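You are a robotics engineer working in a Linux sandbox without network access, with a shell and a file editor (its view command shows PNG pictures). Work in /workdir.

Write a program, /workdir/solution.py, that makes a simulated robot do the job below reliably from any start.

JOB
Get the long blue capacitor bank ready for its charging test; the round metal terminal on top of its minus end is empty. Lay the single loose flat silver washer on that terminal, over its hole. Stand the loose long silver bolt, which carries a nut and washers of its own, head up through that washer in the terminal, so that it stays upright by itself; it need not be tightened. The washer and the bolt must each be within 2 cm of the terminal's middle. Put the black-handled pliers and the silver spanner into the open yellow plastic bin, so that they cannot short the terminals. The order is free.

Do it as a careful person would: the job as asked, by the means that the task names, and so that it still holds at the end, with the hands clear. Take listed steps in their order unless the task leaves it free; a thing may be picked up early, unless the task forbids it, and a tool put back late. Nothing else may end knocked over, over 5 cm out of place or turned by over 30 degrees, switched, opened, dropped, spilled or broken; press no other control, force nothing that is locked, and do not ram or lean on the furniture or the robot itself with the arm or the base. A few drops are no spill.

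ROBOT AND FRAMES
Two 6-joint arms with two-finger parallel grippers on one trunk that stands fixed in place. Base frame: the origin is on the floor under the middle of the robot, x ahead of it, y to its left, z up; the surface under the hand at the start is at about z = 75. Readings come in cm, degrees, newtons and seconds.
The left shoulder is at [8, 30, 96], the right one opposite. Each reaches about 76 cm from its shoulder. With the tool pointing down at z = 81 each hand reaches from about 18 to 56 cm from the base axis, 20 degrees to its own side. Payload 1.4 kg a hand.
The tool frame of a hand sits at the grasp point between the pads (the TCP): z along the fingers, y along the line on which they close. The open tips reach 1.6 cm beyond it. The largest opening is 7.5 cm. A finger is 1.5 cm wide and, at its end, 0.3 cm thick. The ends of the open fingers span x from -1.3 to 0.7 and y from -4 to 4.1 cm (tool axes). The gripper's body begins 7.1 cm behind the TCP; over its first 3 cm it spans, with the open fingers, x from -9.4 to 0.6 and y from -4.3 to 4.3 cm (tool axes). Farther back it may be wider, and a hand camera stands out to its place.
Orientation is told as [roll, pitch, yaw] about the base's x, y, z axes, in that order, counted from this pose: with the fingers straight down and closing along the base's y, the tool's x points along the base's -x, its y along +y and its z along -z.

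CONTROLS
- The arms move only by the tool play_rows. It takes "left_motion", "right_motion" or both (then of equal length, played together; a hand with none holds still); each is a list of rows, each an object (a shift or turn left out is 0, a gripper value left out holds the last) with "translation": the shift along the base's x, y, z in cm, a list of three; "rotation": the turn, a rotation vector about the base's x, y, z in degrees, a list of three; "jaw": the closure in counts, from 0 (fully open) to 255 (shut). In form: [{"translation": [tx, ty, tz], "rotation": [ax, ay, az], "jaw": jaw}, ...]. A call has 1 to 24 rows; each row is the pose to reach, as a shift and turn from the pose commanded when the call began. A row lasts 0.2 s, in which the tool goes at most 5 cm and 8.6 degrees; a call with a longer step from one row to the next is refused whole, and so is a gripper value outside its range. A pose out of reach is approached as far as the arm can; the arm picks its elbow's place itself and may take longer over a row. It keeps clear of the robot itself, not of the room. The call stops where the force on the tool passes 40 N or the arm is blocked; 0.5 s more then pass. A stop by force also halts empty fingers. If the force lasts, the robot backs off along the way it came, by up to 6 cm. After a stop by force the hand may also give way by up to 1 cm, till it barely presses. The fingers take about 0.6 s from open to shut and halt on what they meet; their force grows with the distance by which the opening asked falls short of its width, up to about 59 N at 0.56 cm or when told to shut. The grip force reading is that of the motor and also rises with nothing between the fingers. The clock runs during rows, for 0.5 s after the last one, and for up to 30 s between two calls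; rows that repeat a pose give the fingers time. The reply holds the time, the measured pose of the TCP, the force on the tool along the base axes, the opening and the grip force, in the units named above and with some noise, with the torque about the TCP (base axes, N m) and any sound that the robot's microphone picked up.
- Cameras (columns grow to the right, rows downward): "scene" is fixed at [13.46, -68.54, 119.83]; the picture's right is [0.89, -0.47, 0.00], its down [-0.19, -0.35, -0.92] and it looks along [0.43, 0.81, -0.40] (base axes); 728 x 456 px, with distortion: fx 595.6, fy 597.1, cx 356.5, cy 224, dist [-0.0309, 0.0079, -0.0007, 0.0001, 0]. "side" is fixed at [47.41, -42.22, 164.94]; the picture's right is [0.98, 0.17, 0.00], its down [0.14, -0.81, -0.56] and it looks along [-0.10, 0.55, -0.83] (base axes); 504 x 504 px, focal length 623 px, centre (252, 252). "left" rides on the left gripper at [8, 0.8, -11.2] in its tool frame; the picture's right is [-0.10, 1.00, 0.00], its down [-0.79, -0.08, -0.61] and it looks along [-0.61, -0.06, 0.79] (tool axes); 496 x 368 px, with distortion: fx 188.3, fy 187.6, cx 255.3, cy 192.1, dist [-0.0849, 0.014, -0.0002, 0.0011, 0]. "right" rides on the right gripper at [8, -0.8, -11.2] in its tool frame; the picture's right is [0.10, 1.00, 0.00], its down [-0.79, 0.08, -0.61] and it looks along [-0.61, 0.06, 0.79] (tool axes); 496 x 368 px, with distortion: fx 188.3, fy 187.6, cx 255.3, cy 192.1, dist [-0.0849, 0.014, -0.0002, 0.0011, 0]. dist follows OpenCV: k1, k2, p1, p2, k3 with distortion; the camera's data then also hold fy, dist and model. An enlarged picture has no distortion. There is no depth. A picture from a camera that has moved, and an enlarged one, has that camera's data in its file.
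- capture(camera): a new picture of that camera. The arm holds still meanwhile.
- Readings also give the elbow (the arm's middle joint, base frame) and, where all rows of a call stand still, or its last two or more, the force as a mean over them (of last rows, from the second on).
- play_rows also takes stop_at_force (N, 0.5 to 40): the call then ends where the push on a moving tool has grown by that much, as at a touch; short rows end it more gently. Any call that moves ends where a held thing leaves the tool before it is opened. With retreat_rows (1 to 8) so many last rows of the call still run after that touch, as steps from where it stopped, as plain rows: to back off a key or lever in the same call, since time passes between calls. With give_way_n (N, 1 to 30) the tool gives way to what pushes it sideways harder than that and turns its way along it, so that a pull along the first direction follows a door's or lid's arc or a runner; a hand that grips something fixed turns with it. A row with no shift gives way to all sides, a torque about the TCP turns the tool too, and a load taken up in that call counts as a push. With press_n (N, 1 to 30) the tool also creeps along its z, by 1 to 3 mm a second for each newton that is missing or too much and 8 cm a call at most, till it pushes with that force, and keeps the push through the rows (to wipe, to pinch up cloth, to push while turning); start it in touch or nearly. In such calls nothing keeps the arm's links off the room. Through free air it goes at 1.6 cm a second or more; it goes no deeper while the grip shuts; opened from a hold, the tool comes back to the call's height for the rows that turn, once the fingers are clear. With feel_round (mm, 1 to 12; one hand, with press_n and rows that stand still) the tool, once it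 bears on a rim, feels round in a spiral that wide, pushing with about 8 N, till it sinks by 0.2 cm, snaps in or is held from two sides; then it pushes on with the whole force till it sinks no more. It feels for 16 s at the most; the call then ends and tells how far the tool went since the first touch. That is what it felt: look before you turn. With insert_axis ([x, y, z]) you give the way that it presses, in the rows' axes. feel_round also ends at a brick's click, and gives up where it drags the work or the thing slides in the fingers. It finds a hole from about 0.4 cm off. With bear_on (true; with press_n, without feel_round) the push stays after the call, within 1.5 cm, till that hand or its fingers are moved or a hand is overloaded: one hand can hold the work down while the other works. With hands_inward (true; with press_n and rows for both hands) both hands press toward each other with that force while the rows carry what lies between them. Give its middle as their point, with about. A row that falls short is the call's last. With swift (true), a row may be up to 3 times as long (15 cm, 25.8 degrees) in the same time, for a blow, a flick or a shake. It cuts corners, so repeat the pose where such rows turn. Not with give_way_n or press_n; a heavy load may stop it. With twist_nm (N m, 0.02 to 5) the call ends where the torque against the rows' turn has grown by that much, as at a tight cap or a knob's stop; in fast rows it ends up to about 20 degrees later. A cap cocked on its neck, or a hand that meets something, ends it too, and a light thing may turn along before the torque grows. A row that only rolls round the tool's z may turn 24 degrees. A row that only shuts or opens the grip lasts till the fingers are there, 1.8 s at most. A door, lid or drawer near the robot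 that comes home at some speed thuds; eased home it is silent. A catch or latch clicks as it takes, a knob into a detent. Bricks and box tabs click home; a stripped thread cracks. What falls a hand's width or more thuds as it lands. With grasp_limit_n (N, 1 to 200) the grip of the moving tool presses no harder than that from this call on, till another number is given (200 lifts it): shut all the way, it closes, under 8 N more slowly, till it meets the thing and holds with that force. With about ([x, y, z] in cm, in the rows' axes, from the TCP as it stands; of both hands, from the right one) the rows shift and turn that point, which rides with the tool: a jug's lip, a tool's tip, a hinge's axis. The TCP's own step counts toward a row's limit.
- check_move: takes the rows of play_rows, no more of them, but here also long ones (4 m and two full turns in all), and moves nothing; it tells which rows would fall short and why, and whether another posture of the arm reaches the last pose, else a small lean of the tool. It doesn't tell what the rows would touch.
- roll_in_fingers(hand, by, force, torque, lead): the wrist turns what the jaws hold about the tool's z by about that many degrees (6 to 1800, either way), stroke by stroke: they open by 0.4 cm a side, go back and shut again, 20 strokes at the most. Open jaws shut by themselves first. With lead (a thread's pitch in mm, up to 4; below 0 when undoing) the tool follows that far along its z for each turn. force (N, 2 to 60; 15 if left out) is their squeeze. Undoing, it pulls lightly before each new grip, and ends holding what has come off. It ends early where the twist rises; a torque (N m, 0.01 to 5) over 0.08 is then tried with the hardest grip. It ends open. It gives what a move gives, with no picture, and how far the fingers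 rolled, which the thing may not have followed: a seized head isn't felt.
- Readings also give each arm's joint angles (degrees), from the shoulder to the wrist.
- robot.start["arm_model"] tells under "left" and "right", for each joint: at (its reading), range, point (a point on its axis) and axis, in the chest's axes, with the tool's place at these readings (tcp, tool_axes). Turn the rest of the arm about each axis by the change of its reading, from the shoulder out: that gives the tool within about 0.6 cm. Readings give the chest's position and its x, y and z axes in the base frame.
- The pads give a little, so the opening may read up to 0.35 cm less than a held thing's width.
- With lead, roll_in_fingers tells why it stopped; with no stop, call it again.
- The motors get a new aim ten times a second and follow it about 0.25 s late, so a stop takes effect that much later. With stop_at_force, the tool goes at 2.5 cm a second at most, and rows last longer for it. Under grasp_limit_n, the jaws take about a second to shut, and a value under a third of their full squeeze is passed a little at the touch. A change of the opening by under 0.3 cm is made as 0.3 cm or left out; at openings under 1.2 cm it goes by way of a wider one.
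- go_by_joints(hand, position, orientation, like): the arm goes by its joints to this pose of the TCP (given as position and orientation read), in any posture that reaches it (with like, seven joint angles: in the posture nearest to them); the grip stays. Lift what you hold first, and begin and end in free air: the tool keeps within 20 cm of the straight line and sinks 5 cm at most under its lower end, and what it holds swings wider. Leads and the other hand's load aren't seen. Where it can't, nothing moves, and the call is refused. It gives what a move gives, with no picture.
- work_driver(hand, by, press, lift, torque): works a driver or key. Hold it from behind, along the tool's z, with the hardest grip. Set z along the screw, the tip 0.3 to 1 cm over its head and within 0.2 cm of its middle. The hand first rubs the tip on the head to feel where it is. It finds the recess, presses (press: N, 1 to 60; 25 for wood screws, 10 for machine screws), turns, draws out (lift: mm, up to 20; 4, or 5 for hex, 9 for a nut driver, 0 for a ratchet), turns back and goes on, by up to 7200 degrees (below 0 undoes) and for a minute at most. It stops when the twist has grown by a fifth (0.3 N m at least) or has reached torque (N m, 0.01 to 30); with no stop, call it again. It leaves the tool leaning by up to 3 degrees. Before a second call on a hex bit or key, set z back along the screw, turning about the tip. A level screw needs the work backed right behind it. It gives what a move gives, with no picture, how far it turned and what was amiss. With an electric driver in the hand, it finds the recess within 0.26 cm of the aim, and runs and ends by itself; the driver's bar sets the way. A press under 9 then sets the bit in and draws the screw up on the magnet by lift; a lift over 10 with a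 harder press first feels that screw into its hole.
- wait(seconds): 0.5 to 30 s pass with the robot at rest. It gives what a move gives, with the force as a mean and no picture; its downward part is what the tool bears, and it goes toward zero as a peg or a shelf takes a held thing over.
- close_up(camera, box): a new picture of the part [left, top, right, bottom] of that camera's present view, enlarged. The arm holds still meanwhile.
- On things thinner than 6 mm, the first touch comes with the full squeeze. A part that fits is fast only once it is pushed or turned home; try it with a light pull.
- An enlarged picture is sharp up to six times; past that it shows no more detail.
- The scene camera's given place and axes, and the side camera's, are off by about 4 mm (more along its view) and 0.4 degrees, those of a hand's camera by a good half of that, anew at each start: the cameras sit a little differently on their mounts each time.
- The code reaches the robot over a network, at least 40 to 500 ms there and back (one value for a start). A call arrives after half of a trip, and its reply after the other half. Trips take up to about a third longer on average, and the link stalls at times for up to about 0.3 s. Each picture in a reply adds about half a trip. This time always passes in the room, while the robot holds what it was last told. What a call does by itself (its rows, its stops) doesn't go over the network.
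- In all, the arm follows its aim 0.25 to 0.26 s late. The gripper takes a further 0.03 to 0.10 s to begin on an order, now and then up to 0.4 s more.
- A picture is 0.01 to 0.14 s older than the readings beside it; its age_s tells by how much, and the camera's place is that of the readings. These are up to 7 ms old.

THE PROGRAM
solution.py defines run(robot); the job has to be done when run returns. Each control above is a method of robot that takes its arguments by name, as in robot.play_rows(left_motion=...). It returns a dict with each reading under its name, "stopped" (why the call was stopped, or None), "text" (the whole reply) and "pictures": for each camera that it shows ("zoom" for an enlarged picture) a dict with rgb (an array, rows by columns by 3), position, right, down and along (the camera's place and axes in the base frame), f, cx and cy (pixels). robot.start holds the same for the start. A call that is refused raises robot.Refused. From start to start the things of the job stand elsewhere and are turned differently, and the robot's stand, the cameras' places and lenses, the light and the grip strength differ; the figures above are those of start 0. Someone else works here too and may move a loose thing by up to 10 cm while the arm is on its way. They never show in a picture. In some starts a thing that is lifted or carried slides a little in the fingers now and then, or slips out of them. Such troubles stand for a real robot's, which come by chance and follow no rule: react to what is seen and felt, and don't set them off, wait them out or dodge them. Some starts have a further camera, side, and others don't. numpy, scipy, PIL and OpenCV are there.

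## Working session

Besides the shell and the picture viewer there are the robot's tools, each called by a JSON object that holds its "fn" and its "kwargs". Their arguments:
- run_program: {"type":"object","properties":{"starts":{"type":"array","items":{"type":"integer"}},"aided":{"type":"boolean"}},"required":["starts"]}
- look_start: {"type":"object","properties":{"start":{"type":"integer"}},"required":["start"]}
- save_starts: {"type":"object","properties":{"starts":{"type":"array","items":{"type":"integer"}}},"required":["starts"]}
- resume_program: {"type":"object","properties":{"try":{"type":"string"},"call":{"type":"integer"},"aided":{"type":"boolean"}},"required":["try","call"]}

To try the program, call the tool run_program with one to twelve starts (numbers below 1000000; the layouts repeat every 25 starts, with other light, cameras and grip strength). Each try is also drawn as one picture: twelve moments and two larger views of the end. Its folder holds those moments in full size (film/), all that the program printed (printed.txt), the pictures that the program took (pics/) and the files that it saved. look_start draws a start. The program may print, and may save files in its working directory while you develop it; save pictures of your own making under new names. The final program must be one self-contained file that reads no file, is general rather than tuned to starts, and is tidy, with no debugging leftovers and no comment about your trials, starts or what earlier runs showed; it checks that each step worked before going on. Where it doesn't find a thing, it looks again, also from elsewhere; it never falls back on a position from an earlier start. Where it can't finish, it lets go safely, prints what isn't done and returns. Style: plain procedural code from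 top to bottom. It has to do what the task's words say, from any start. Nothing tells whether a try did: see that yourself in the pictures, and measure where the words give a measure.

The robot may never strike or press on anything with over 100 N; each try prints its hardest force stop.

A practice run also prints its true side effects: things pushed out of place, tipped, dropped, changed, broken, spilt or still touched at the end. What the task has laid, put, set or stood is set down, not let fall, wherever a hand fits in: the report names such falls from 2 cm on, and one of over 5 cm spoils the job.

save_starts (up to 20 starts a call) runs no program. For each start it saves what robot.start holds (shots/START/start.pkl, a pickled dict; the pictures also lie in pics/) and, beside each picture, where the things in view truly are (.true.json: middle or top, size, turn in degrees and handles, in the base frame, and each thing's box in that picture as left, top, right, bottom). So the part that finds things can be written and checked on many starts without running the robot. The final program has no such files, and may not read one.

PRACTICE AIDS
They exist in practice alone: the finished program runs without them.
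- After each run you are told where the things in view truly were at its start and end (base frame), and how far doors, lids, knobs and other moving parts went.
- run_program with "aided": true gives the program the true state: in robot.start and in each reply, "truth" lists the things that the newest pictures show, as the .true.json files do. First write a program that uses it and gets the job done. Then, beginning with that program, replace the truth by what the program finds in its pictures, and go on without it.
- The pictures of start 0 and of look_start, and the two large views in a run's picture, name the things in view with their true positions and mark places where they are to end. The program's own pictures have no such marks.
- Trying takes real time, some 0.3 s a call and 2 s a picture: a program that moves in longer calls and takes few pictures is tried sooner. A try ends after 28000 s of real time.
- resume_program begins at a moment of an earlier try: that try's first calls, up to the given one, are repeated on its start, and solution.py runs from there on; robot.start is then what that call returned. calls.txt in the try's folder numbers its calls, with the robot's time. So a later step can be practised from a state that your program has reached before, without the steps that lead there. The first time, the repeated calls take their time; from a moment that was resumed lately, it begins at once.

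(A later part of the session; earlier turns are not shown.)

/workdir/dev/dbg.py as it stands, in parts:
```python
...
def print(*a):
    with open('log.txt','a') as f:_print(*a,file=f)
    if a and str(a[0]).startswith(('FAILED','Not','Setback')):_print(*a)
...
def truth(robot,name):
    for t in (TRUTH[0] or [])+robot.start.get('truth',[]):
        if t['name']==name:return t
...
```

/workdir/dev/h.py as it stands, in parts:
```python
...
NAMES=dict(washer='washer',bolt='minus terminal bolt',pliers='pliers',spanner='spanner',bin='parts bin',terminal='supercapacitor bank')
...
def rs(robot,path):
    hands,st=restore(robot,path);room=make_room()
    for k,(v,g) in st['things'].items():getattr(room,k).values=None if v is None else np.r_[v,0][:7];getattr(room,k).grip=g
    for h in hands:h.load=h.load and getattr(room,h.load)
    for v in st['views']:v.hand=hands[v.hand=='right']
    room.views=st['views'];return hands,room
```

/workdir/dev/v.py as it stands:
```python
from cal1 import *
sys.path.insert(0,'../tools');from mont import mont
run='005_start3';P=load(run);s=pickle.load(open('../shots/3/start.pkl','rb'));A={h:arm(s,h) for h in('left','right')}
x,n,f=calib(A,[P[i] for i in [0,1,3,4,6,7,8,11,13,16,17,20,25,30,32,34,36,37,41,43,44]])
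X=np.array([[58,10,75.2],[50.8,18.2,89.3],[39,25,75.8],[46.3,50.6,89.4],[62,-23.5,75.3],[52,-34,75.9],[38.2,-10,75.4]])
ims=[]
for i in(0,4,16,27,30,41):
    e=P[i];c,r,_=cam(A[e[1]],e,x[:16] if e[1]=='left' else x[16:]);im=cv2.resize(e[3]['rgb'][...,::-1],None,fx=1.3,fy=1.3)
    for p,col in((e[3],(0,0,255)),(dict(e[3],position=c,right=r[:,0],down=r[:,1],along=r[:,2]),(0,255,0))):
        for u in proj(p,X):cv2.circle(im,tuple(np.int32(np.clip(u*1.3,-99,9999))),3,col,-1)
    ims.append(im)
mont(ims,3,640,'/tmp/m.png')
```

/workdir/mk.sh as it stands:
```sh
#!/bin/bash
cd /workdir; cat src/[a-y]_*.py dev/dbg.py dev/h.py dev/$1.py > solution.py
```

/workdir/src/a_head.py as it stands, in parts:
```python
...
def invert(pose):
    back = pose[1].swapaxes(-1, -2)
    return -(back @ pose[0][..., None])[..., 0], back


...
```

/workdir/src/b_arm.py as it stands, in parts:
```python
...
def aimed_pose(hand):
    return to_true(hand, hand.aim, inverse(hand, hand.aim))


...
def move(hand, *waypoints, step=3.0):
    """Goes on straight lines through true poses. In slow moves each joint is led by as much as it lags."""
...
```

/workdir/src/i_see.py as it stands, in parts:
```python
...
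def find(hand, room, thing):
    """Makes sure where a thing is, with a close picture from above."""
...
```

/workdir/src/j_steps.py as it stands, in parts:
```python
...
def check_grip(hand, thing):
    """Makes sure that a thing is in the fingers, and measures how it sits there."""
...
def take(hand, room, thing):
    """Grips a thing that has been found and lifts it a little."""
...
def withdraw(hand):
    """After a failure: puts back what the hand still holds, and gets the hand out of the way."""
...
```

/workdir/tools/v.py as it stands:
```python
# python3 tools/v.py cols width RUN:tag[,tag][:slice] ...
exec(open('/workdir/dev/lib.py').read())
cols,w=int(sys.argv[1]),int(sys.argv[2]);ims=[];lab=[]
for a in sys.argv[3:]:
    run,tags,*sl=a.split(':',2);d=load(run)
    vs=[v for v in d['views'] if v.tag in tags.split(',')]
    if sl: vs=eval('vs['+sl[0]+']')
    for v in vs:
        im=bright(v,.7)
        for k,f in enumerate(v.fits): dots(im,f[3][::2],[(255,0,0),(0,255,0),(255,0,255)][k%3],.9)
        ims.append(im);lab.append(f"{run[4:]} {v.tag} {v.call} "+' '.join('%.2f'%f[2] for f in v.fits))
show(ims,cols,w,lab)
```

```bash
cd /workdir && head -105 runs/026_start0/log.txt | cut -c1-200
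```

```text
matches [733, 694]
  85 terminal ok   0.58 [45.79 18.14 89.2   0.    0.    0.    0.  ] d [-0.05 -0.23 -0.1   0.  ] w 7.5 tip [43.49 19.27 99.42] [43.5, 34.9, 82.1] -82.0 0
bank [ 43.45  34.77  75.     0.     0.   278.     0.  ] bin [53.79 -8.25 74.47  0.    0.    0.8   0.  ]
checkpoint mapped call 87
  90 spanner ok   0.42 [ 36.07  -8.78  74.48   0.     0.   268.95   0.  ] d [ 0.4   0.22 -0.92  0.95] w 7.5 tip [ 32.61 -11.26  99.25] [36.0, -9.0, 75.4] -90.0 1
  plan [   2.7 -136.5   15.9   -1.3    1.7   -0.     2.1    0.1  177.9    1.3   -8.7] 0.9
  94 spanner ok   0.39 [ 35.71  -8.63  75.15   0.     0.   269.16   0.  ] d [-0.36  0.15  0.67  0.22] w 3.18 tip [ 36.42 -11.33  80.01] [36.0, -9.0, 75.4] -90.0 1
     settle 1 [-0.11  0.12  0.  ]
  97 spanner ok   0.32 [ 35.62  -8.56  75.27   0.     0.   269.32   0.  ] d [-0.09  0.07  0.12  0.15] w 3.18 tip [ 35.78 -11.45  77.  ] [36.0, -9.0, 75.4] -90.0 1
     settle 1 [-0.14  0.05 -0.02]
  100 spanner ok   0.32 [ 35.65  -8.66  75.35   0.     0.   270.06   0.  ] d [ 0.03 -0.1   0.08  0.74] w 3.18 tip [ 35.74 -11.32  75.34] [36.0, -9.0, 75.4] -90.0 1
     settle 1 [-0.13  0.05  0.08]
  108 spanner ok   0.30 [ 34.9   -8.49  75.14   0.01  -0.01 -89.97   0.  ] d [-0.76  0.17 -0.21 -1.23] w 1.32 tip [ 34.96 -11.47  74.95] [35.2, -9.0, 75.4] -89.0 1
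  112 spanner ok   0.34 [ 34.84  -8.96  78.06  -0.     0.02 -89.75   0.  ] d [ 0.13 -0.44  0.25  0.17] w 1.32 tip [ 34.76 -11.5   77.63] [35.0, -9.1, 78.0] -89.0 1
  plan [  -0.1    1.9    0.1 -183.6    2.9   -4.8] 1.1
  117 spanner ok   0.39 [  53.52   -6.37   90.82    0.03   -0.06 -180.37    0.  ] d [ 0.19  0.1  -0.12 -0.38] w 1.32 tip [50.78 -6.34 90.58] [53.1, -6.4, 91.3] -179.0 6
  119 bin ok   0.41 [53.97 -8.21 74.52  0.    0.    1.17  0.  ] d [0.18 0.04 0.06 0.38] w 1.32 tip [50.78 -6.34 90.58] [53.9, -8.2, 81.2] 91.0 0
  plan [  -0.1    2.2    0.1 -187.5    2.4   -5.6] 0.9
     settle 3 [ 0.12 -0.05  0.23]
  129 spanner ok   0.44 [ 53.57  -5.63  74.91   0.     0.   179.66   0.  ] d [ 0.08  0.38 -0.31  0.57] w 2.92 tip [46.6  -9.61 99.01] [53.4, -6.0, 75.8] -180.0 1
checkpoint spanner call 131
  134 pliers ok   0.53 [37.88 13.12 76.04  0.    0.   77.66 -0.18] d [-0.12 -0.38  0.44 -2.34] w 7.47 tip [33.13  4.38 99.63] [38.8, 10.1, 75.6] 81.0 0
  plan [-1.6 68.  19.1 -2.8 14.  -0.2 -0.8  0.3 27.2 -7.1  7.6] 5.0
  138 pliers ok   0.50 [38.24 13.5  75.68  0.    0.   78.88 -0.58] d [ 0.36  0.38 -0.36  1.22] w 3.97 tip [37.73 11.85 81.54] [38.8, 10.1, 75.6] 81.0 0
     settle 1 [ 0.06 -0.09 -0.18]
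  142 pliers ok   0.48 [38.39 13.47 75.56  0.    0.   78.51 -1.01] d [ 0.16 -0.04 -0.11 -0.36] w 3.97 tip [37.93 12.06 77.49] [38.8, 10.1, 75.6] 81.0 0
     settle 1 [-0.06 -0.1  -0.02]
  145 pliers ok   0.45 [38.41 13.44 75.56  0.    0.   78.25 -1.43] d [ 0.02 -0.02 -0.01 -0.26] w 3.97 tip [38.14 11.99 75.44] [38.8, 10.1, 75.6] 81.0 0
     settle 1 [ 0.03 -0.19 -0.03]
  153 pliers ok   0.53 [38.15 13.34 75.65 -0.04  0.04 87.89  6.23] d [-0.26 -0.1   0.1  -0.16] w 2.56 tip [38.08 12.1  74.94] [39.0, 10.1, 75.6] 88.0 0
  158 pliers ok   0.60 [37.53 12.81 77.13  0.04  0.04 88.9   4.85] d [-0.02  0.09 -0.18  0.89] w 2.55 tip [37.47 11.47 76.64] [38.4, 9.4, 77.2] 89.0 2
  plan [ 2.  -0.7  0.2  5.8 -4.   7.5] 4.4
  164 pliers ok   0.71 [58.75 -8.77 90.66 -0.05 -0.19  2.89  4.52] d [-0.04 -0.05 -0.03 -0.44] w 2.55 tip [57.48 -8.69 90.07] [55.3, -9.6, 90.7] 3.0 10
  166 bin ok   0.41 [53.56 -8.2  74.46  0.    0.    0.84  0.  ] d [-0.41  0.   -0.06 -0.34] w 2.55 tip [57.49 -8.68 90.07] [53.9, -8.2, 81.3] 91.0 0
  plan [ 2.  -0.9  0.2  8.8 -3.7  7.8] 3.4
     settle 3 [0.48 0.03 0.95]
  176 pliers ok   0.54 [58.76 -8.6  75.67  0.    0.    4.36  3.7 ] d [-0.02  0.36  0.31  1.09] w 4.14 tip [ 48.14 -12.55  98.71] [55.6, -9.9, 76.0] 4.0 0
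checkpoint pliers call 178
  182 washer MISS 0.02 [35.87 -2.53 75.48  0.    0.    0.    0.  ] d [-0.13 -1.2   0.23  0.  ] w 7.5 tip [32.99  1.98 99.38] [53.0, 10.0, 75.1] -90.0 0
  185 washer ok   0.47 [53.07  9.79 73.91  0.    0.    0.    0.  ] d [ 0.74 -0.04 -1.34  0.  ] w 7.5 tip [45.99 12.73 99.73] [53.0, 10.0, 75.1] -90.0 0
  plan [ 0.  -5.6 10.6  0.   0.   0.   0.   0.  -7.2  0.   0. ] 1.7
  189 washer ok   0.44 [53.14 10.02 74.73  0.    0.    0.    0.  ] d [0.07 0.23 0.82 0.  ] w 3.25 tip [52.88  9.63 79.37] [53.0, 10.0, 75.1] -90.0 0
     settle 3 [ 0.03 -0.11  0.12]
  194 washer ok   0.57 [53.09 10.   74.84  0.    0.    0.    0.  ] d [-0.05 -0.03  0.1   0.  ] w 3.25 tip [52.85 10.16 76.6 ] [53.0, 10.0, 75.1] -90.0 0
     settle 6 [ 0.02 -0.03 -0.1 ]
  202 washer ok   0.52 [53.09  9.97 74.8   0.    0.    0.    0.  ] d [ 0.   -0.03 -0.03  0.  ] w 3.25 tip [52.82 10.05 75.15] [53.0, 10.0, 75.1] -90.0 0
     settle 7 [ 0.   -0.08  0.17]
  215 washer ok   0.55 [53.34  9.84 74.71  0.01  0.01 -0.    0.  ] d [ 0.25 -0.13 -0.09  0.  ] w 2.28 tip [52.92  9.92 74.59] [53.3, 9.9, 75.1] -79.0 0
  220 washer ok   0.55 [53.32  9.89 77.75  0.04  0.02  0.    0.  ] d [-0.03 -0.01  0.06  0.  ] w 2.28 tip [52.92  9.99 77.57] [53.2, 9.9, 78.0] -79.0 0
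  plan [ 0.   0.   0.  -7.6  0.   0. ] 1.7
  224 washer ok   0.61 [45.69 18.14 91.76 -0.01 -0.02 -7.6   0.  ] d [ 0.04 -0.   -0.06  0.  ] w 2.28 tip [45.27 18.31 91.63] [45.5, 18.2, 91.9] -87.0 2
  226 terminal ok   0.50 [45.93 18.34 89.12  0.    0.    0.    0.  ] d [ 0.15  0.2  -0.07  0.  ] w 2.28 tip [45.26 18.31 91.63] [43.5, 34.9, 82.1] -82.0 0
  plan [ 0.   0.   0.  -5.8  0.   0. ] 2.0
     settle 2 [0.01 0.02 0.04]
  231 washer ok   0.38 [45.86 18.34 89.37  0.    0.    0.    0.  ] d [-0.08 -0.    0.    0.  ] w 2.28 tip [45.55 18.44 89.08] [45.8, 18.3, 89.4] -86.0 0
  235 washer ok   0.41 [45.85 18.22 89.37  0.    0.    0.    0.  ] d [-0.01 -0.12  0.    0.  ] w 3.88 tip [45.33 18.4  91.57] [45.8, 18.3, 89.4] -86.0 0
offset [-0.08 -0.12  0.25]
checkpoint washer call 237
  241 bolt ok   0.51 [32.72 24.91 75.27  0.    0.   -4.1   0.  ] d [-0.95  0.08  0.27 -4.1 ] w 7.48 tip [21.08 26.65 99.56] [34.0, 25.0, 78.4] -90.0 0
  plan [ 0.   8.  12.7  0.   0.   0.   0.   0.  -2.2  0.   0. ] 2.7
  245 bolt ok   0.48 [33.44 24.87 75.54  0.    0.   -4.17  0.  ] d [ 0.72 -0.04  0.27 -0.07] w 2.98 tip [32.39 25.17 87.11] [34.0, 25.0, 78.4] -90.0 0
     settle 2 [ 0.05 -0.02 -0.04]
  249 bolt ok   0.39 [33.63 24.87 75.38  0.    0.   -5.82  0.  ] d [ 0.2   0.   -0.16 -1.64] w 2.98 tip [32.98 24.92 83.72] [34.0, 25.0, 78.4] -90.0 0
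     settle 7 [-0.06 -0.11 -0.02]
  258 bolt ok   0.37 [33.77 24.92 75.24  0.    0.   -4.96  0.  ] d [ 0.13  0.05 -0.13  0.85] w 2.98 tip [33.3  25.02 81.73] [34.0, 25.0, 78.4] -90.0 0
     settle 5 [-0.04 -0.02 -0.01]
  270 bolt ok   0.43 [33.84 24.86 75.01  0.02  0.   -7.93  0.  ] d [ 0.08 -0.06 -0.23 -2.97] w 1.16 tip [33.42 25.01 81.6 ] [34.0, 25.0, 78.4] -90.0 0
   call 271 play_rows stopped: stopped in row 3 (left hand): the held thing left the tool; the commanded pose is now the measured one
Setback with the bolt: the left arm stopped: stopped in row 3 (left hand): the held thing left the tool; the commanded pose is now the measured one.
  279 bolt MISS 0.14 [34.66 24.48 76.08  0.    0.    2.42  0.  ] d [ 0.98 -0.47  1.08 10.35] w 7.48 tip [21.03 26.52 99.35] [38.7, 24.0, 76.1] -105.0 95
  282 bolt MISS 0.17 [35.24 24.3  75.64  0.    0.    7.42  0.  ] d [ 1.58 -0.54  0.64  7.42] w 7.48 tip [21.16 26.94 99.39] [38.7, 24.0, 76.1] -105.0 95
  285 bolt MISS 0.15 [ 71.04 -16.45  74.64   0.     0.     0.65   0.  ] d [-0.46  0.05 -0.36  0.65] w 7.48 tip [ 55.54  -5.02 100.04] [38.7, 24.0, 76.1] -105.0 95
  294 bolt MISS 0.06 [39.59 43.79 75.21  0.    0.   -1.74  0.  ] d [ 0.92  0.79  0.21 -1.74] w 7.48 tip [36.1  42.03 99.46] [38.7, 24.0, 76.1] -105.0 95
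  298 bolt MISS 0.06 [39.51 16.98 74.89  0.    0.   -1.22  0.  ] d [ 1.34  0.15 -0.11 -1.22] w 7.48 tip [35.84 17.74 99.34] [38.7, 24.0, 76.1] -105.0 95
  307 bolt MISS 0.06 [39.59 43.33 75.33  0.    0.    1.59  0.  ] d [ 0.09 -0.01  0.33  1.59] w 7.48 tip [35.63 42.08 99.2 ] [38.7, 24.0, 76.1] -105.0 95
  310 bolt MISS 0.06 [41.27 31.28 75.09  0.    0.   11.07  0.  ] d [-0.23  0.45  0.09 11.07] w 7.48 tip [36.01 30.61 99.28] [38.7, 24.0, 76.1] -105.0 95
  319 bolt MISS 0.06 [43.15 19.65 74.95  0.    0.    2.38  0.  ] d [ 0.15  0.15 -0.05  2.38] w 7.48 tip [37.48 20.6  99.04] [38.7, 24.0, 76.1] -105.0 95
  322 bolt MISS 0.04 [ 21.83  25.95  75.13   0.     0.   -12.82   0.  ] d [ -0.83   0.62   0.13 -12.82] w 7.48 tip [20.64 25.94 99.42] [38.7, 24.0, 76.1] -105.0 95
  331 bolt MISS 0.18 [52.37 47.87 74.77  0.    0.    9.94  0.  ] d [ 0.04  0.37 -0.23  9.94] w 7.48 tip [46.67 45.08 99.53] [38.7, 24.0, 76.1] -105.0 95
  334 bolt MISS 0.05 [51.47 23.72 74.77  0.    0.    8.71  0.  ] d [-0.19  0.22 -0.23  8.71] w 7.48 tip [47.68 27.57 98.93] [38.7, 24.0, 76.1] -105.0 95
  343 bolt MISS 0.06 [41.31 31.08 74.93  0.    0.    8.38  0.  ] d [-0.36  0.58 -0.07  8.38] w 7.48 tip [34.86 30.19 99.34] [38.7, 24.0, 76.1] -105.0 95
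  346 bolt MISS 0.08 [ 42.48  -1.09  75.44   0.     0.   -17.85   0.  ] d [  1.82  -0.76   0.44 -17.85] w 7.48 tip [36.93  3.   99.49] [38.7, 24.0, 76.1] -105.0 95
  355 bolt MISS 0.05 [39.03 49.07 75.    0.    0.   -7.68  0.  ] d [ 0.36 -0.93  0.   -7.68] w 7.48 tip [34.01 47.75 99.06] [38.7, 24.0, 76.1] -105.0 95
  358 bolt MISS 0.07 [41.21 31.36 75.11  0.    0.   -1.8   0.  ] d [-0.29 -0.14  0.11 -1.8 ] w 7.48 tip [35.21 30.92 99.2 ] [38.7, 24.0, 76.1] -105.0 95
  368 bolt MISS 0.04 [39.87 15.45 75.04  0.    0.    6.35  0.  ] d [ 0.37 -0.22  0.04  6.35] w 7.48 tip [37.27 16.82 99.17] [38.7, 24.0, 76.1] -105.0 95
  371 bolt MISS 0.07 [ 43.23  19.59  74.82   0.     0.   -10.     0.  ] d [  0.23   0.26  -0.18 -10.  ] w 7.48 tip [37.77 20.06 99.26] [38.7, 24.0, 76.1] -105.0 95
  380 bolt MISS 0.09 [59.94 26.22 75.8   0.    0.    8.9   0.  ] d [ 0.28 -0.61  0.8   8.9 ] w 7.48 tip [52.61 27.35 99.53] [38.7, 24.0, 76.1] -105.0 95
  383 bolt MISS 0.06 [39.93 51.62 75.19  0.    0.   29.38  0.  ] d [-1.41  1.12  0.19 29.38] w 7.48 tip [38.19 48.88 99.13] [38.7, 24.0, 76.1] -105.0 95
  393 bolt MISS 0.05 [ 43.85 -25.36  75.58   0.     0.     1.82   0.  ] d [ 0.19 -1.52  0.58  1.82] w 7.48 tip [ 36.69 -13.59  99.26] [38.7, 24.0, 76.1] -105.0 95
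  397 bolt MISS 0.08 [55.09 16.07 74.99  0.    0.   -4.43  0.  ] d [ 0.26  1.07 -0.01 -4.43] w 7.48 tip [49.22 16.66 98.81] [38.7, 24.0, 76.1] -105.0 95
  406 bolt MISS 0.07 [32.19  2.1  75.15  0.    0.    7.8   0.  ] d [-1.64 -0.23  0.15  7.8 ] w 7.48 tip [31.57  4.56 99.02] [38.7, 24.0, 76.1] -105.0 95
  409 bolt MISS 0.08 [ 47.18 -20.    75.5    0.     0.     6.61   0.  ] d [ 1.01 -0.    0.5   6.61] w 7.48 tip [ 37.04 -12.48  99.57] [38.7, 24.0, 76.1] -105.0 95
  419 bolt MISS 0.10 [ 41.13 -34.45  74.78   0.     0.   -52.98   0.  ] d [ -0.2   -0.45  -0.22 -52.98] w 7.48 tip [ 33.51 -20.33 100.09] [38.7, 24.0, 76.1] -105.0 95
  422 bolt MISS 0.07 [ 38.03 -47.43  74.93   0.     0.    14.51   0.  ] d [ 0.03  0.74 -0.07 14.51] w 7.42 tip [ 31.87 -24.4   99.75] [38.7, 24.0, 76.1] -105.0 95
Setback with the bolt: the left camera does not find the bolt.
matches [605, 729]
  513 bolt MISS 0.07 [ 35.62  24.57  74.79   0.     0.   -20.56   0.  ] d [  1.94  -0.38  -0.21 -12.63] w 7.5 tip [29.11 12.8  99.71] [38.7, 24.0, 76.1] -105.0 95
  516 bolt MISS 0.07 [43.31 18.55 75.19  0.    0.   10.84  0.  ] d [-0.19  0.38  0.19 10.84] w 7.5 tip [35.28 11.05 99.61] [38.7, 24.0, 76.1] -105.0 95
  519 bolt MISS 0.04 [47.02 40.78 75.08  0.    0.   -7.36  0.  ] d [ 0.68 -0.06  0.08 -7.36] w 7.49 tip [35.95 22.27 99.7 ] [38.7, 24.0, 76.1] -105.0 95
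  528 bolt MISS 0.12 [59.25 20.56 74.97  0.    0.   27.23  0.  ] d [ 1.08 -0.44 -0.03 27.23] w 7.5 tip [46.26  9.87 99.55] [38.7, 24.0, 76.1] -105.0 95
  531 bolt MISS 0.14 [ 57.01  29.69  75.28   0.     0.   -17.47   0.  ] d [  1.01  -1.64   0.28 -17.47] w 7.5 tip [45.57 14.17 99.88] [38.7, 24.0, 76.1] -105.0 95
  540 bolt MISS 0.10 [59.49 21.45 74.56  0.    0.    2.27  0.  ] d [ 0.32  0.78 -0.44  2.27] w 7.5 tip [47.    9.14 99.55] [38.7, 24.0, 76.1] -105.0 95
  543 bolt MISS 0.06 [32.18 -0.81 75.    0.    0.   -3.71  0.  ] d [ 0.01 -0.47 -0.   -3.71] w 7.5 tip [29.98 -3.32 99.12] [38.7, 24.0, 76.1] -105.0 95
  553 bolt MISS 0.09 [44.94  4.25 75.36  0.    0.    1.08  0.  ] d [-0.4  -0.25  0.36  1.08] w 7.5 tip [40.14 -0.15 98.64] [38.7, 24.0, 76.1] -105.0 95
  556 bolt MISS 0.12 [54.97 14.88 74.53  0.    0.   12.36  0.  ] d [-0.53 -0.12 -0.47 12.36] w 7.5 tip [45.64  5.67 99.7 ] [38.7, 24.0, 76.1] -105.0 95
```

View /workdir/runs/026_start2/film.png

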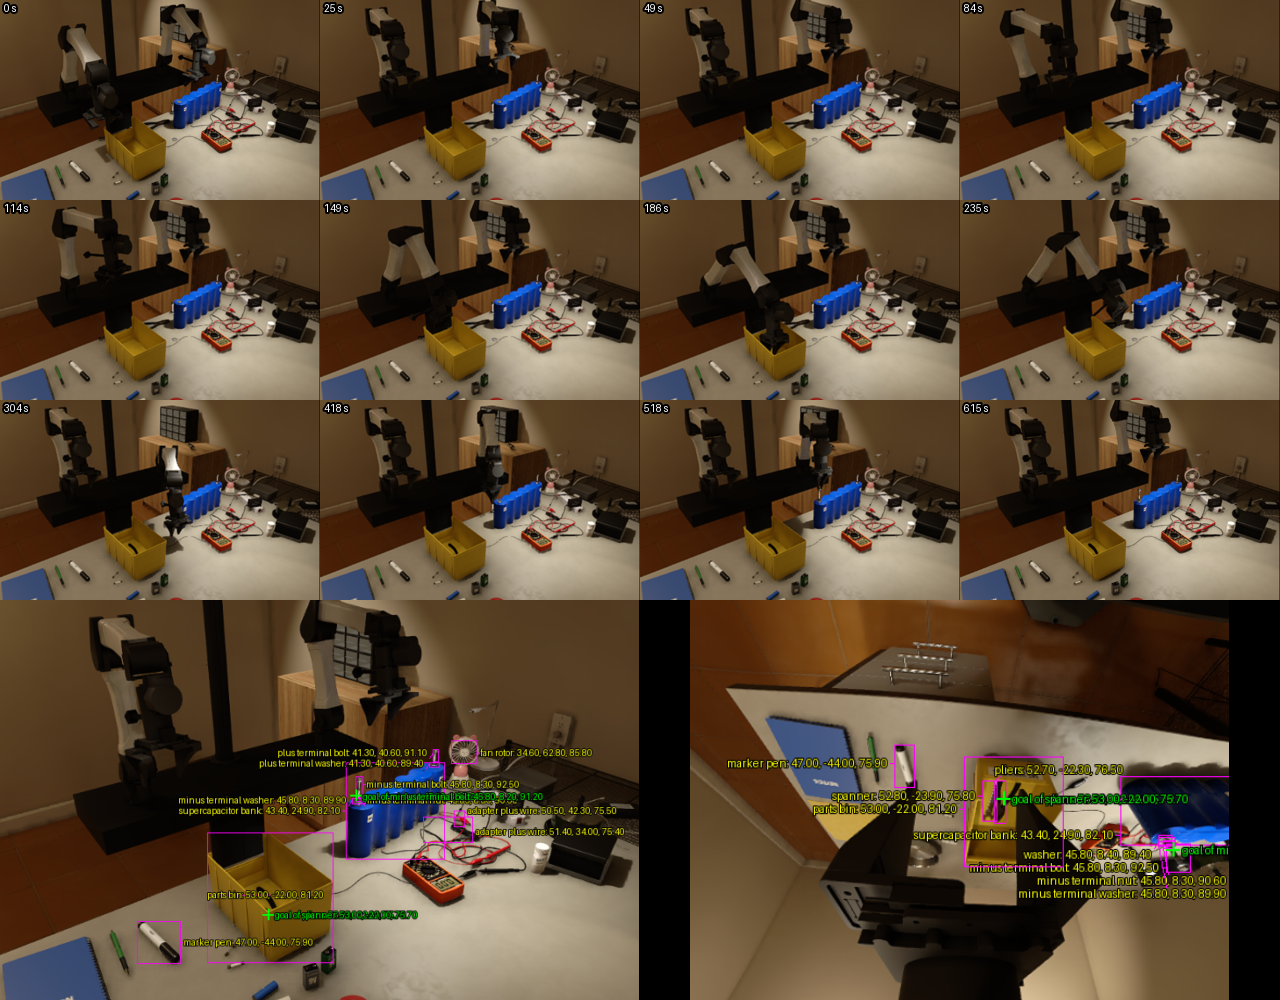

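```bash
cd /workdir && cat runs/014_start1/printed.txt | cut -c1-190 | head -50; grep -n "" runs/026_start0/calls.txt | sed -n 256,276p | cut -c1-220; python3 tools/v.py 4 480 026_start0:bolt:0:7 026_start2:bolt:1:6
```

```text
width 1.97 1.26 1.22 20.8
bolt [ 0.01  0.02 -0.04] [ 0.01  0.   26.61] 0.58 tip-head [-0.13  0.48  0.17]
1 True [-0.37  0.2   0.06] 1.22 21.0 [28.5, 20.2, 78.4]
2 True [-0.36  0.19  0.61] 1.22 21.1 [28.5, 20.2, 79.0]
3 True [-0.27  0.15  1.12] 1.22 21.4 [28.6, 20.1, 79.5]
4 True [-0.32  0.15  1.61] 1.22 21.2 [28.6, 20.2, 80.0]
5 True [-0.28  0.15  2.1 ] 1.22 20.8 [28.6, 20.1, 80.5]
6 True [-0.3   0.14  2.57] 1.22 20.9 [28.6, 20.1, 80.9]
7 True [-0.31  0.14  3.03] 1.22 20.8 [28.6, 20.2, 81.4]
8 True [-0.33  0.17  3.56] 1.22 21.2 [28.6, 20.2, 81.9]
held [ 1.21 -0.08  7.9 ] [-0.18  0.02 -0.98] [0.02 0.01] 0.55 1.22
held [ 1.2  -0.05  7.98] [-0.19  0.01 -0.98] [-0.    0.01] 0.62 1.22
checkpoint hover call 138
256:256 459.1 s play_rows
257:257 460.5 s wait
258:258 460.8 s close_up
259:259 462.7 s play_rows
260:260 464.2 s play_rows
261:261 465.7 s play_rows
262:262 467.1 s play_rows
263:263 468.6 s play_rows
264:264 470.1 s play_rows
265:265 472.6 s play_rows
266:266 474.5 s play_rows
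267:267 476.2 s play_rows
268:268 477.5 s wait
269:269 478.9 s wait
270:270 479.3 s close_up
271:271 481.3 s play_rows
272:272 483.2 s play_rows
273:273 485.7 s play_rows
274:274 487.8 s play_rows
275:275 490.1 s play_rows
276:276 492.1 s play_rows
```

View /workdir/pics/m.png

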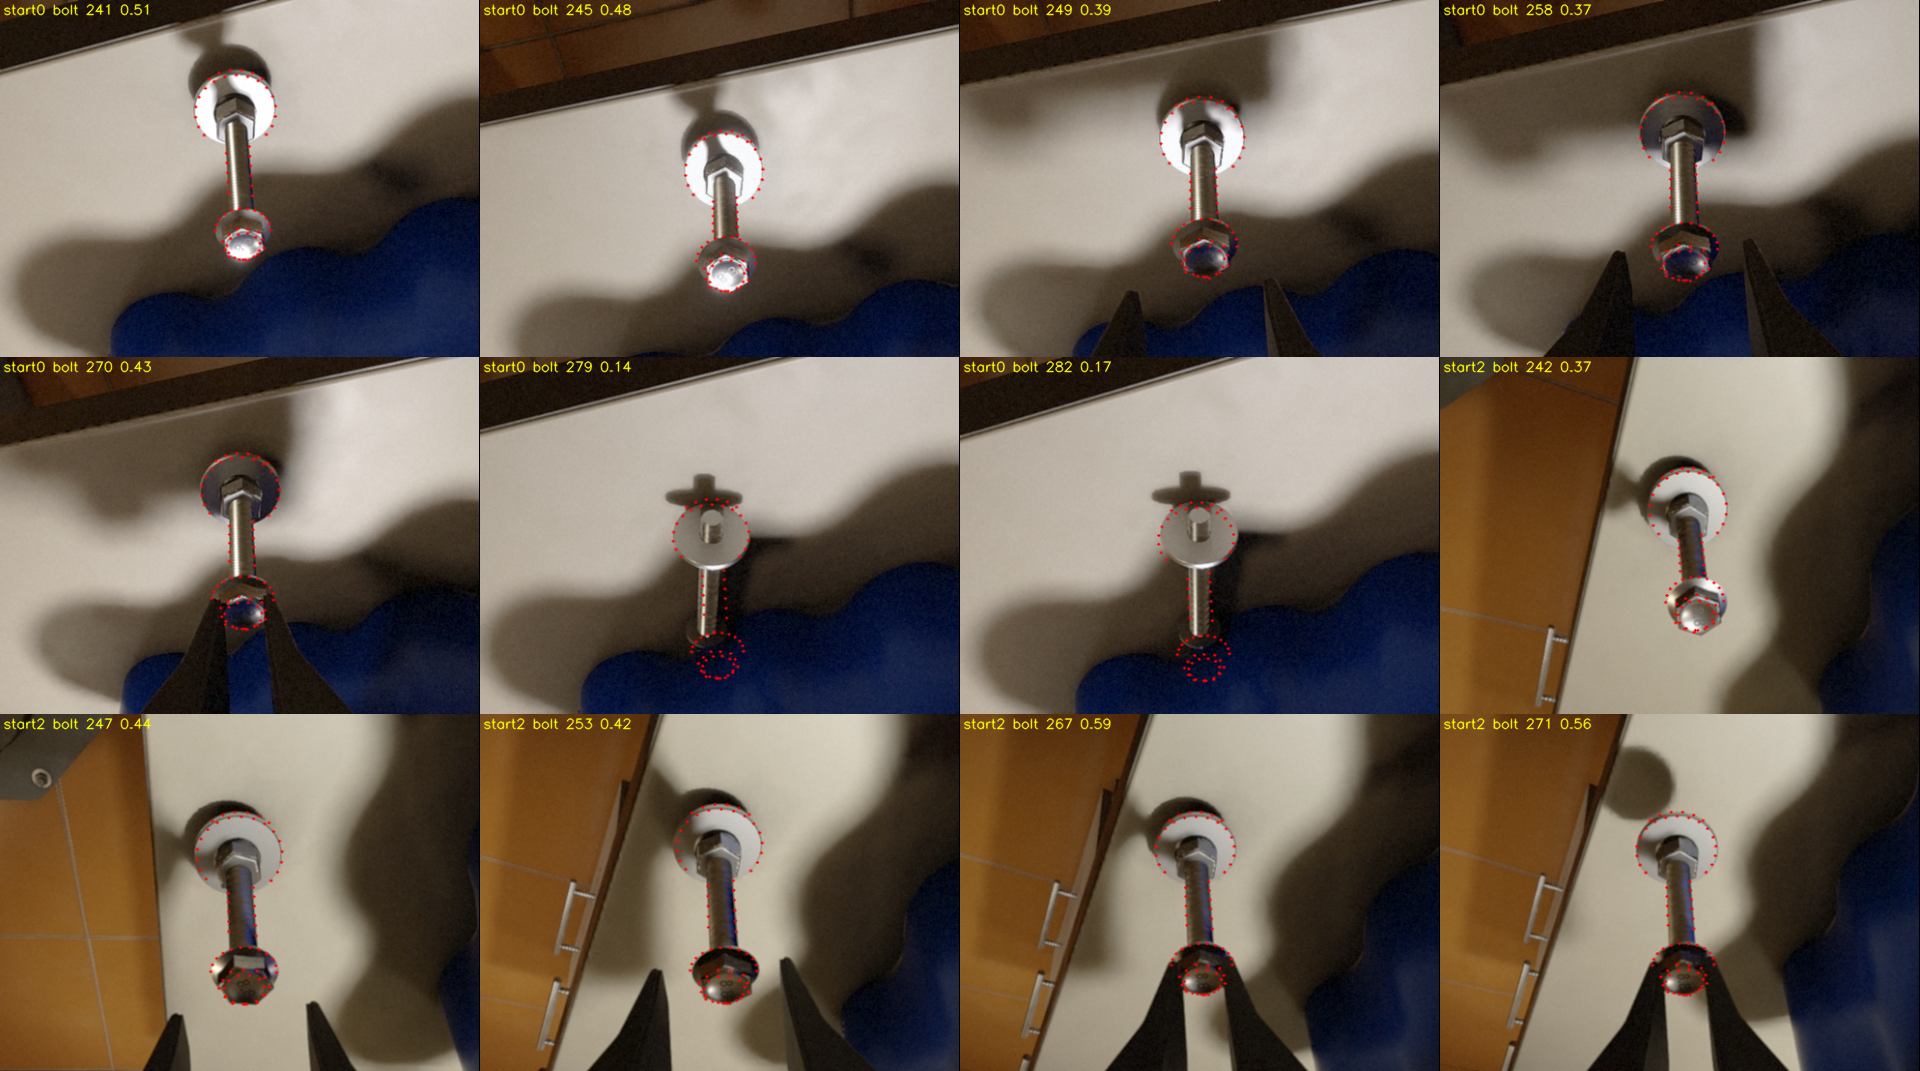

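```bash
cd /workdir && cat > dev/g2.py <<'E'
def go(robot):
    hands,room=rs(robot,'/workdir/runs/026_start0/washer.pkl');L,R=hands;B=room.bolt
    for height,press,width in((6.3,.7,(1.0,1.5)),(6.3,.7,(1.0,1.5)),(5.1,0,(1.3,2.1)),(5.1,0,(1.3,2.1)),(6.3,.7,(1.0,1.5)),(6.35,0,(1.0,1.5)),(6.35,0,(1.0,1.5))):
        print('=====',height,press);B.grip_height,B.press,B.width=height,press,width
        try:
            find(L,room,B);take(L,room,B);p=aimed_pose(L);print('grip',invert(B.grip)[0],invert(B.grip)[1][:,2],L.reading['left_gripper_force'])
            move(L,(p[0]+[-2,-3,8],p[1]));move(L,p);check_grip(L,B);print('grip',invert(B.grip)[0],invert(B.grip)[1][:,2])
        except Failed as e:
            print('FAILED',e)
            if 'find' in str(e):return
        withdraw(L)
        if truth(robot,NAMES['bolt'])['tilt']>20:return
def guesses(hand,room,thing):yield thing.values
E
./mk.sh g2
```

```text
(no output)
```

{"fn": "resume_program", "kwargs": {"try": "026_start0", "call": 237, "aided": true}}

```text
start 0: the program ran to its end; ended at 854 s after 243 calls; force stops 0; side effects: none; picture: runs/027_start0/film.png
truly, at the start (base frame, cm): washer middle [53.0, 10.0, 75.1], turned -90.0 degrees; supercapacitor bank middle [43.5, 34.9, 82.1], turned -82.0 degrees; minus terminal bolt middle [34.0, 25.0, 78.4], turned -90.0 degrees; pliers middle [38.8, 10.1, 75.6], turned 81.0 degrees; parts bin middle [53.9, -8.2, 81.2], turned 91.0 degrees; spanner middle [36.0, -9.0, 75.4], turned -90.0 degrees; minus terminal nut middle [34.0, 25.0, 76.5], turned to 90.0 degrees (shut 0.0, open 12470.0); minus terminal washer middle [34.0, 25.0, 75.8], slid to -0.02 (shut 0.0, open 4.3); marker pen middle [47.0, -34.0, 75.9], turned 7.0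 degrees; pen middle [45.0, -41.0, 75.5], turned -6.0 degrees; glass fuse middle [57.0, -23.5, 75.3], turned -65.0 degrees; plus terminal washer middle [41.3, 50.6, 89.4], slid to -0.0 (shut 0.0, open 2.7); plus spring washer middle [41.3, 50.6, 89.6], slid to 0.03 (shut 0.0, open 2.8); plus terminal nut middle [41.3, 50.6, 90.0], turned to 90.0 degrees (shut 0.0, open 7862.0); plus terminal bolt middle [41.3, 50.6, 91.1], turned -82.0 degrees; pliers handle middle [36.7, 10.3, 75.6], turned to 5.0 degrees (shut 0.0, open 34.0)
truly, at the end (base frame, cm): washer middle [45.8, 18.3, 89.4], turned -86.0 degrees; supercapacitor bank middle [43.5, 34.9, 82.1], turned -82.0 degrees; minus terminal bolt middle [34.2, 25.0, 78.4], turned -91.0 degrees; pliers middle [55.6, -9.9, 76.0], turned 4.0 degrees; parts bin middle [53.9, -8.2, 81.2], turned 91.0 degrees; spanner middle [53.4, -5.8, 75.8], turned 180.0 degrees; plus terminal bolt middle [41.3, 50.6, 91.1], turned -82.0 degrees; plus terminal nut middle [41.3, 50.6, 90.0], turned to 90.0 degrees (shut 0.0, open 7862.0); plus spring washer middle [41.3, 50.6, 89.6], slid to 0.03 (shut 0.0, open 2.8); plus terminal washer middle [41.3, 50.6, 89.4], slid to -0.0 (shut 0.0, open 2.7); minus terminal nut middle [34.2, 25.0, 76.5], turned to 90.0 degrees (shut 0.0, open 12470.0); minus spring washer middle [34.2, 25.0, 76.1], slid to 0.03 (shut 0.0, open 4.4); minus terminal washer middle [34.2, 25.0, 75.8], slid to -0.02 (shut 0.0, open 4.3); pen middle [45.0, -41.0, 75.5], turned -6.0 degrees; marker pen middle [47.0, -34.0, 75.9], turned 7.0 degrees; adapter minus wire middle [53.0, 36.6, 75.2]
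truly, parts that move: minus terminal nut turns from 0 (shut) to 12470 (open) degrees: 90 at the start, 90 to 90 on the way, 90 at the end; minus terminal washer slides from 0 (shut) to 43 (open) mm: -0.2 at the start, -0.2 to -0.2 on the way, -0.2 at the end; plus terminal washer slides from 0 (shut) to 27 (open) mm: -0 at the start, -0 to -0 on the way, -0 at the end; plus spring washer slides from 0 (shut) to 28 (open) mm: 0.3 at the start, 0.3 to 0.3 on the way, 0.3 at the end; plus terminal nut turns from 0 (shut) to 7862 (open) degrees: 90 at the start, 90 to 90 on the way, 90 at the end; pliers handle turns from 0 (shut) to 34 (open) degrees: 5 at the start, -0 to 5 on the way, 0.1 at the end; black alligator clip lever turns from 0 (shut) to 38 (open) degrees: -0 at the start, -0 to -0 on the way, -0 at the end; multimeter range dial turns from 0 (shut) to 180 (open) degrees: 54 at the start, 54 to 54 on the way, 54 at the end
FAILED the bolt is not in the fingers
FAILED the bolt is not in the fingers
FAILED the bolt is not in the fingers
FAILED the bolt is no longer where it was
```

```bash
cd /workdir && grep -v "settle\|plan" runs/027_start0/log.txt | cut -c1-200
```

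```text
===== 6.3 0.7
  241 bolt ok   0.52 [32.77 24.94 75.2   0.    0.   -5.75  0.  ] d [-0.9   0.1   0.2  -5.75] w 7.48 tip [21.1  26.63 99.54] [34.0, 25.0, 78.4] -90.0 0
  245 bolt ok   0.47 [33.46 24.85 75.49  0.    0.   -5.03  0.  ] d [ 0.69 -0.09  0.3   0.73] w 2.98 tip [32.46 25.15 86.96] [34.0, 25.0, 78.4] -90.0 0
  250 bolt ok   0.37 [33.66 24.82 75.28  0.    0.   -5.82  0.  ] d [ 0.21 -0.02 -0.22 -0.79] w 2.98 tip [33.01 24.9  83.58] [34.0, 25.0, 78.4] -90.0 0
  255 bolt ok   0.37 [33.78 24.86 75.21  0.    0.   -5.45  0.  ] d [ 0.11  0.03 -0.07  0.37] w 2.98 tip [33.22 24.89 81.56] [34.0, 25.0, 78.4] -90.0 0
FAILED the bolt is not in the fingers
===== 6.3 0.7
  277 bolt ok   0.52 [32.99 24.81 75.25  0.    0.   -4.73  0.  ] d [-0.79 -0.05  0.04  0.72] w 7.5 tip [21.11 26.53 99.44] [34.1, 25.0, 78.4] -90.0 0
  281 bolt ok   0.48 [33.58 24.81 75.5   0.    0.   -4.61  0.  ] d [0.59 0.01 0.25 0.12] w 3.02 tip [32.61 24.91 86.92] [34.1, 25.0, 78.4] -90.0 0
  286 bolt ok   0.37 [33.78 24.81 75.27  0.    0.   -6.06  0.  ] d [ 0.2  -0.   -0.23 -1.45] w 3.02 tip [33.12 24.85 83.6 ] [34.1, 25.0, 78.4] -90.0 0
  289 bolt ok   0.37 [33.9  24.88 75.21  0.    0.   -4.74  0.  ] d [ 0.11  0.07 -0.06  1.32] w 3.02 tip [33.36 24.88 81.53] [34.1, 25.0, 78.4] -90.0 0
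FAILED the bolt is not in the fingers
===== 5.1 0
  308 bolt ok   0.55 [33.11 24.77 75.3   0.    0.   -5.18  0.  ] d [-0.79 -0.11  0.1  -0.43] w 7.48 tip [21.37 26.63 99.56] [34.1, 25.0, 78.4] -90.0 0
  312 bolt ok   0.35 [ 33.82  24.63  74.9    0.     0.   -36.43   0.  ] d [  0.71  -0.14  -0.4  -31.26] w 3.04 tip [33.01 25.12 85.98] [34.1, 25.0, 78.4] -90.0 0
  318 bolt ok   0.32 [ 33.94  24.65  75.04   0.     0.   -37.28   0.  ] d [ 0.12  0.02  0.14 -0.85] w 3.04 tip [33.82 25.18 81.77] [34.1, 25.0, 78.4] -90.0 0
  323 bolt ok   0.37 [ 33.94  24.59  75.04   0.     0.   -48.05   0.  ] d [ -0.    -0.06  -0.   -10.77] w 3.04 tip [34.   25.06 80.14] [34.1, 25.0, 78.4] -90.0 0
  333 bolt ok   0.53 [ 33.8   24.63  75.12   0.02   0.02 -66.94   0.  ] d [ -0.14   0.04   0.08 -18.89] w 1.59 tip [34.02 24.96 80.13] [34.1, 25.0, 78.4] -90.0 0
  337 bolt ok   0.51 [ 33.74  24.66  78.15   0.02   0.02 -66.33   0.  ] d [-0.01  0.02  0.09  0.66] w 1.59 tip [34.   24.97 83.07] [34.0, 25.0, 81.3] -90.0 0
grip [ 0.99 -0.14  6.51] [-0.15  0.01 -0.99] 56.8
  342 bolt ok   0.51 [ 33.81  24.84  78.39   0.01   0.02 -66.06   0.  ] d [ 0.02 -0.   -0.02  0.29] w 1.59 tip [33.99 25.18 83.34] [34.0, 25.1, 81.6] -90.0 1
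grip [ 1.   -0.12  6.53] [-0.15  0.01 -0.99]
===== 5.1 0
  354 bolt ok   0.44 [ 33.34  24.55  75.06   0.     0.   -69.34   0.  ] d [ -0.6   -0.04   0.02 -21.29] w 7.48 tip [20.81 30.34 99.51] [34.2, 25.0, 78.4] -90.0 0
  358 bolt ok   0.34 [ 33.87  24.52  74.74   0.     0.   -83.8    0.  ] d [  0.53  -0.03  -0.31 -14.46] w 3.01 tip [33.28 24.83 85.6 ] [34.2, 25.0, 78.4] -90.0 0
  363 bolt ok   0.38 [ 34.    24.6   75.01   0.     0.   -64.83   0.  ] d [ 0.13  0.08  0.27 18.97] w 3.01 tip [33.88 24.92 81.7 ] [34.2, 25.0, 78.4] -90.0 0
  366 bolt ok   0.36 [ 34.02  24.76  75.08   0.     0.   -63.42   0.  ] d [0.02 0.16 0.07 1.41] w 3.01 tip [33.84 24.94 80.14] [34.2, 25.0, 78.4] -90.0 0
  374 bolt ok   0.56 [ 33.94  24.72  75.09   0.    -0.   -64.12   0.  ] d [-0.08 -0.04  0.01 -0.7 ] w 1.59 tip [33.8  25.14 80.28] [34.1, 25.0, 78.4] -90.0 1
  378 bolt ok   0.54 [ 33.67  24.88  78.14   0.01  -0.   -64.28   0.  ] d [-0.    0.03  0.    0.01] w 1.59 tip [33.57 25.26 83.33] [33.8, 25.1, 81.5] -90.0 1
grip [ 0.98 -0.06  6.77] [-0.18  0.01 -0.98] 56.2
  383 bolt ok   0.56 [ 33.85  24.71  78.51   0.    -0.01 -66.35   0.  ] d [ 0.02 -0.01 -0.02 -2.13] w 1.59 tip [33.67 25.08 83.71] [34.0, 24.9, 81.9] -90.0 2
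grip [ 0.96 -0.04  6.8 ] [-0.18  0.01 -0.98]
===== 6.3 0.7
  393 bolt ok   0.49 [ 33.05  25.01  75.15   0.     0.   -67.51   0.  ] d [-0.97  0.25  0.06 -4.09] w 7.5 tip [19.51 24.26 99.61] [34.2, 24.9, 78.4] -90.0 0
  397 bolt ok   0.35 [ 33.87  24.57  74.89   0.     0.   -97.57   0.  ] d [  0.81  -0.43  -0.25 -30.06] w 3.01 tip [32.91 25.49 86.81] [34.2, 24.9, 78.4] -90.0 0
  402 bolt ok   0.30 [  33.95   24.51   75.      0.      0.   -102.81    0.  ] d [ 0.08 -0.06  0.11 -5.24] w 3.01 tip [33.93 25.04 83.03] [34.2, 24.9, 78.4] -90.0 0
  407 bolt ok   0.34 [  33.96   24.52   74.93    0.      0.   -108.48    0.  ] d [ 0.01  0.01 -0.07 -5.66] w 3.01 tip [33.99 24.93 81.28] [34.2, 24.9, 78.4] -90.0 0
FAILED the bolt is not in the fingers
===== 6.35 0
  427 bolt ok   0.53 [  33.18   24.74   75.25    0.      0.   -126.65    0.  ] d [ -0.78   0.23   0.32 -18.18] w 7.47 tip [21.44 26.85 99.42] [34.2, 25.0, 78.4] -90.0 0
  431 bolt ok   0.35 [  33.85   24.53   74.98    0.      0.   -156.13    0.  ] d [  0.67  -0.21  -0.27 -29.47] w 3.02 tip [32.98 25.12 87.11] [34.2, 25.0, 78.4] -90.0 0
  434 bolt ok   0.31 [  33.97   24.65   75.08    0.      0.   -153.86    0.  ] d [0.12 0.11 0.1  2.27] w 3.02 tip [33.86 24.93 83.11] [34.2, 25.0, 78.4] -90.0 0
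  438 bolt ok   0.34 [  33.98   24.68   75.1     0.      0.   -150.24    0.  ] d [0.01 0.03 0.02 3.61] w 3.02 tip [34.03 25.05 81.42] [34.2, 25.0, 78.4] -90.0 0
  451 bolt ok   0.55 [  33.92   24.65   75.18    0.01    0.02 -129.47    0.  ] d [-0.06 -0.03  0.08 20.77] w 1.33 tip [33.96 25.09 81.38] [34.1, 25.0, 78.4] -91.0 1
  455 bolt ok   0.56 [  33.7    24.73   78.24    0.01    0.02 -126.04    0.  ] d [0.04 0.04 0.06 3.41] w 1.33 tip [33.74 25.13 84.39] [33.9, 25.0, 81.4] -91.0 1
grip [1.26 0.01 7.7 ] [-0.17  0.   -0.99] 59.0
  460 bolt ok   0.54 [  33.82   24.72   78.37    0.      0.02 -125.38    0.  ] d [-0.02 -0.03 -0.02  0.56] w 1.33 tip [33.83 25.14 84.52] [34.0, 25.0, 81.6] -91.0 1
grip [ 1.24 -0.01  7.73] [-0.17  0.   -0.99]
===== 6.35 0
  471 bolt ok   0.50 [  33.25   24.98   75.19    0.      0.   -127.      0.  ] d [-0.73  0.31  0.09 23.25] w 7.5 tip [19.45 22.99 99.71] [34.2, 25.0, 78.4] -91.0 0
  475 bolt MISS 0.33 [  33.82   24.67   74.97    0.      0.   -156.31    0.  ] d [  0.57  -0.32  -0.22 -29.32] w 3.0 tip [33.13 25.46 87.18] [34.2, 25.0, 78.4] -91.0 0
FAILED the bolt is no longer where it was
```

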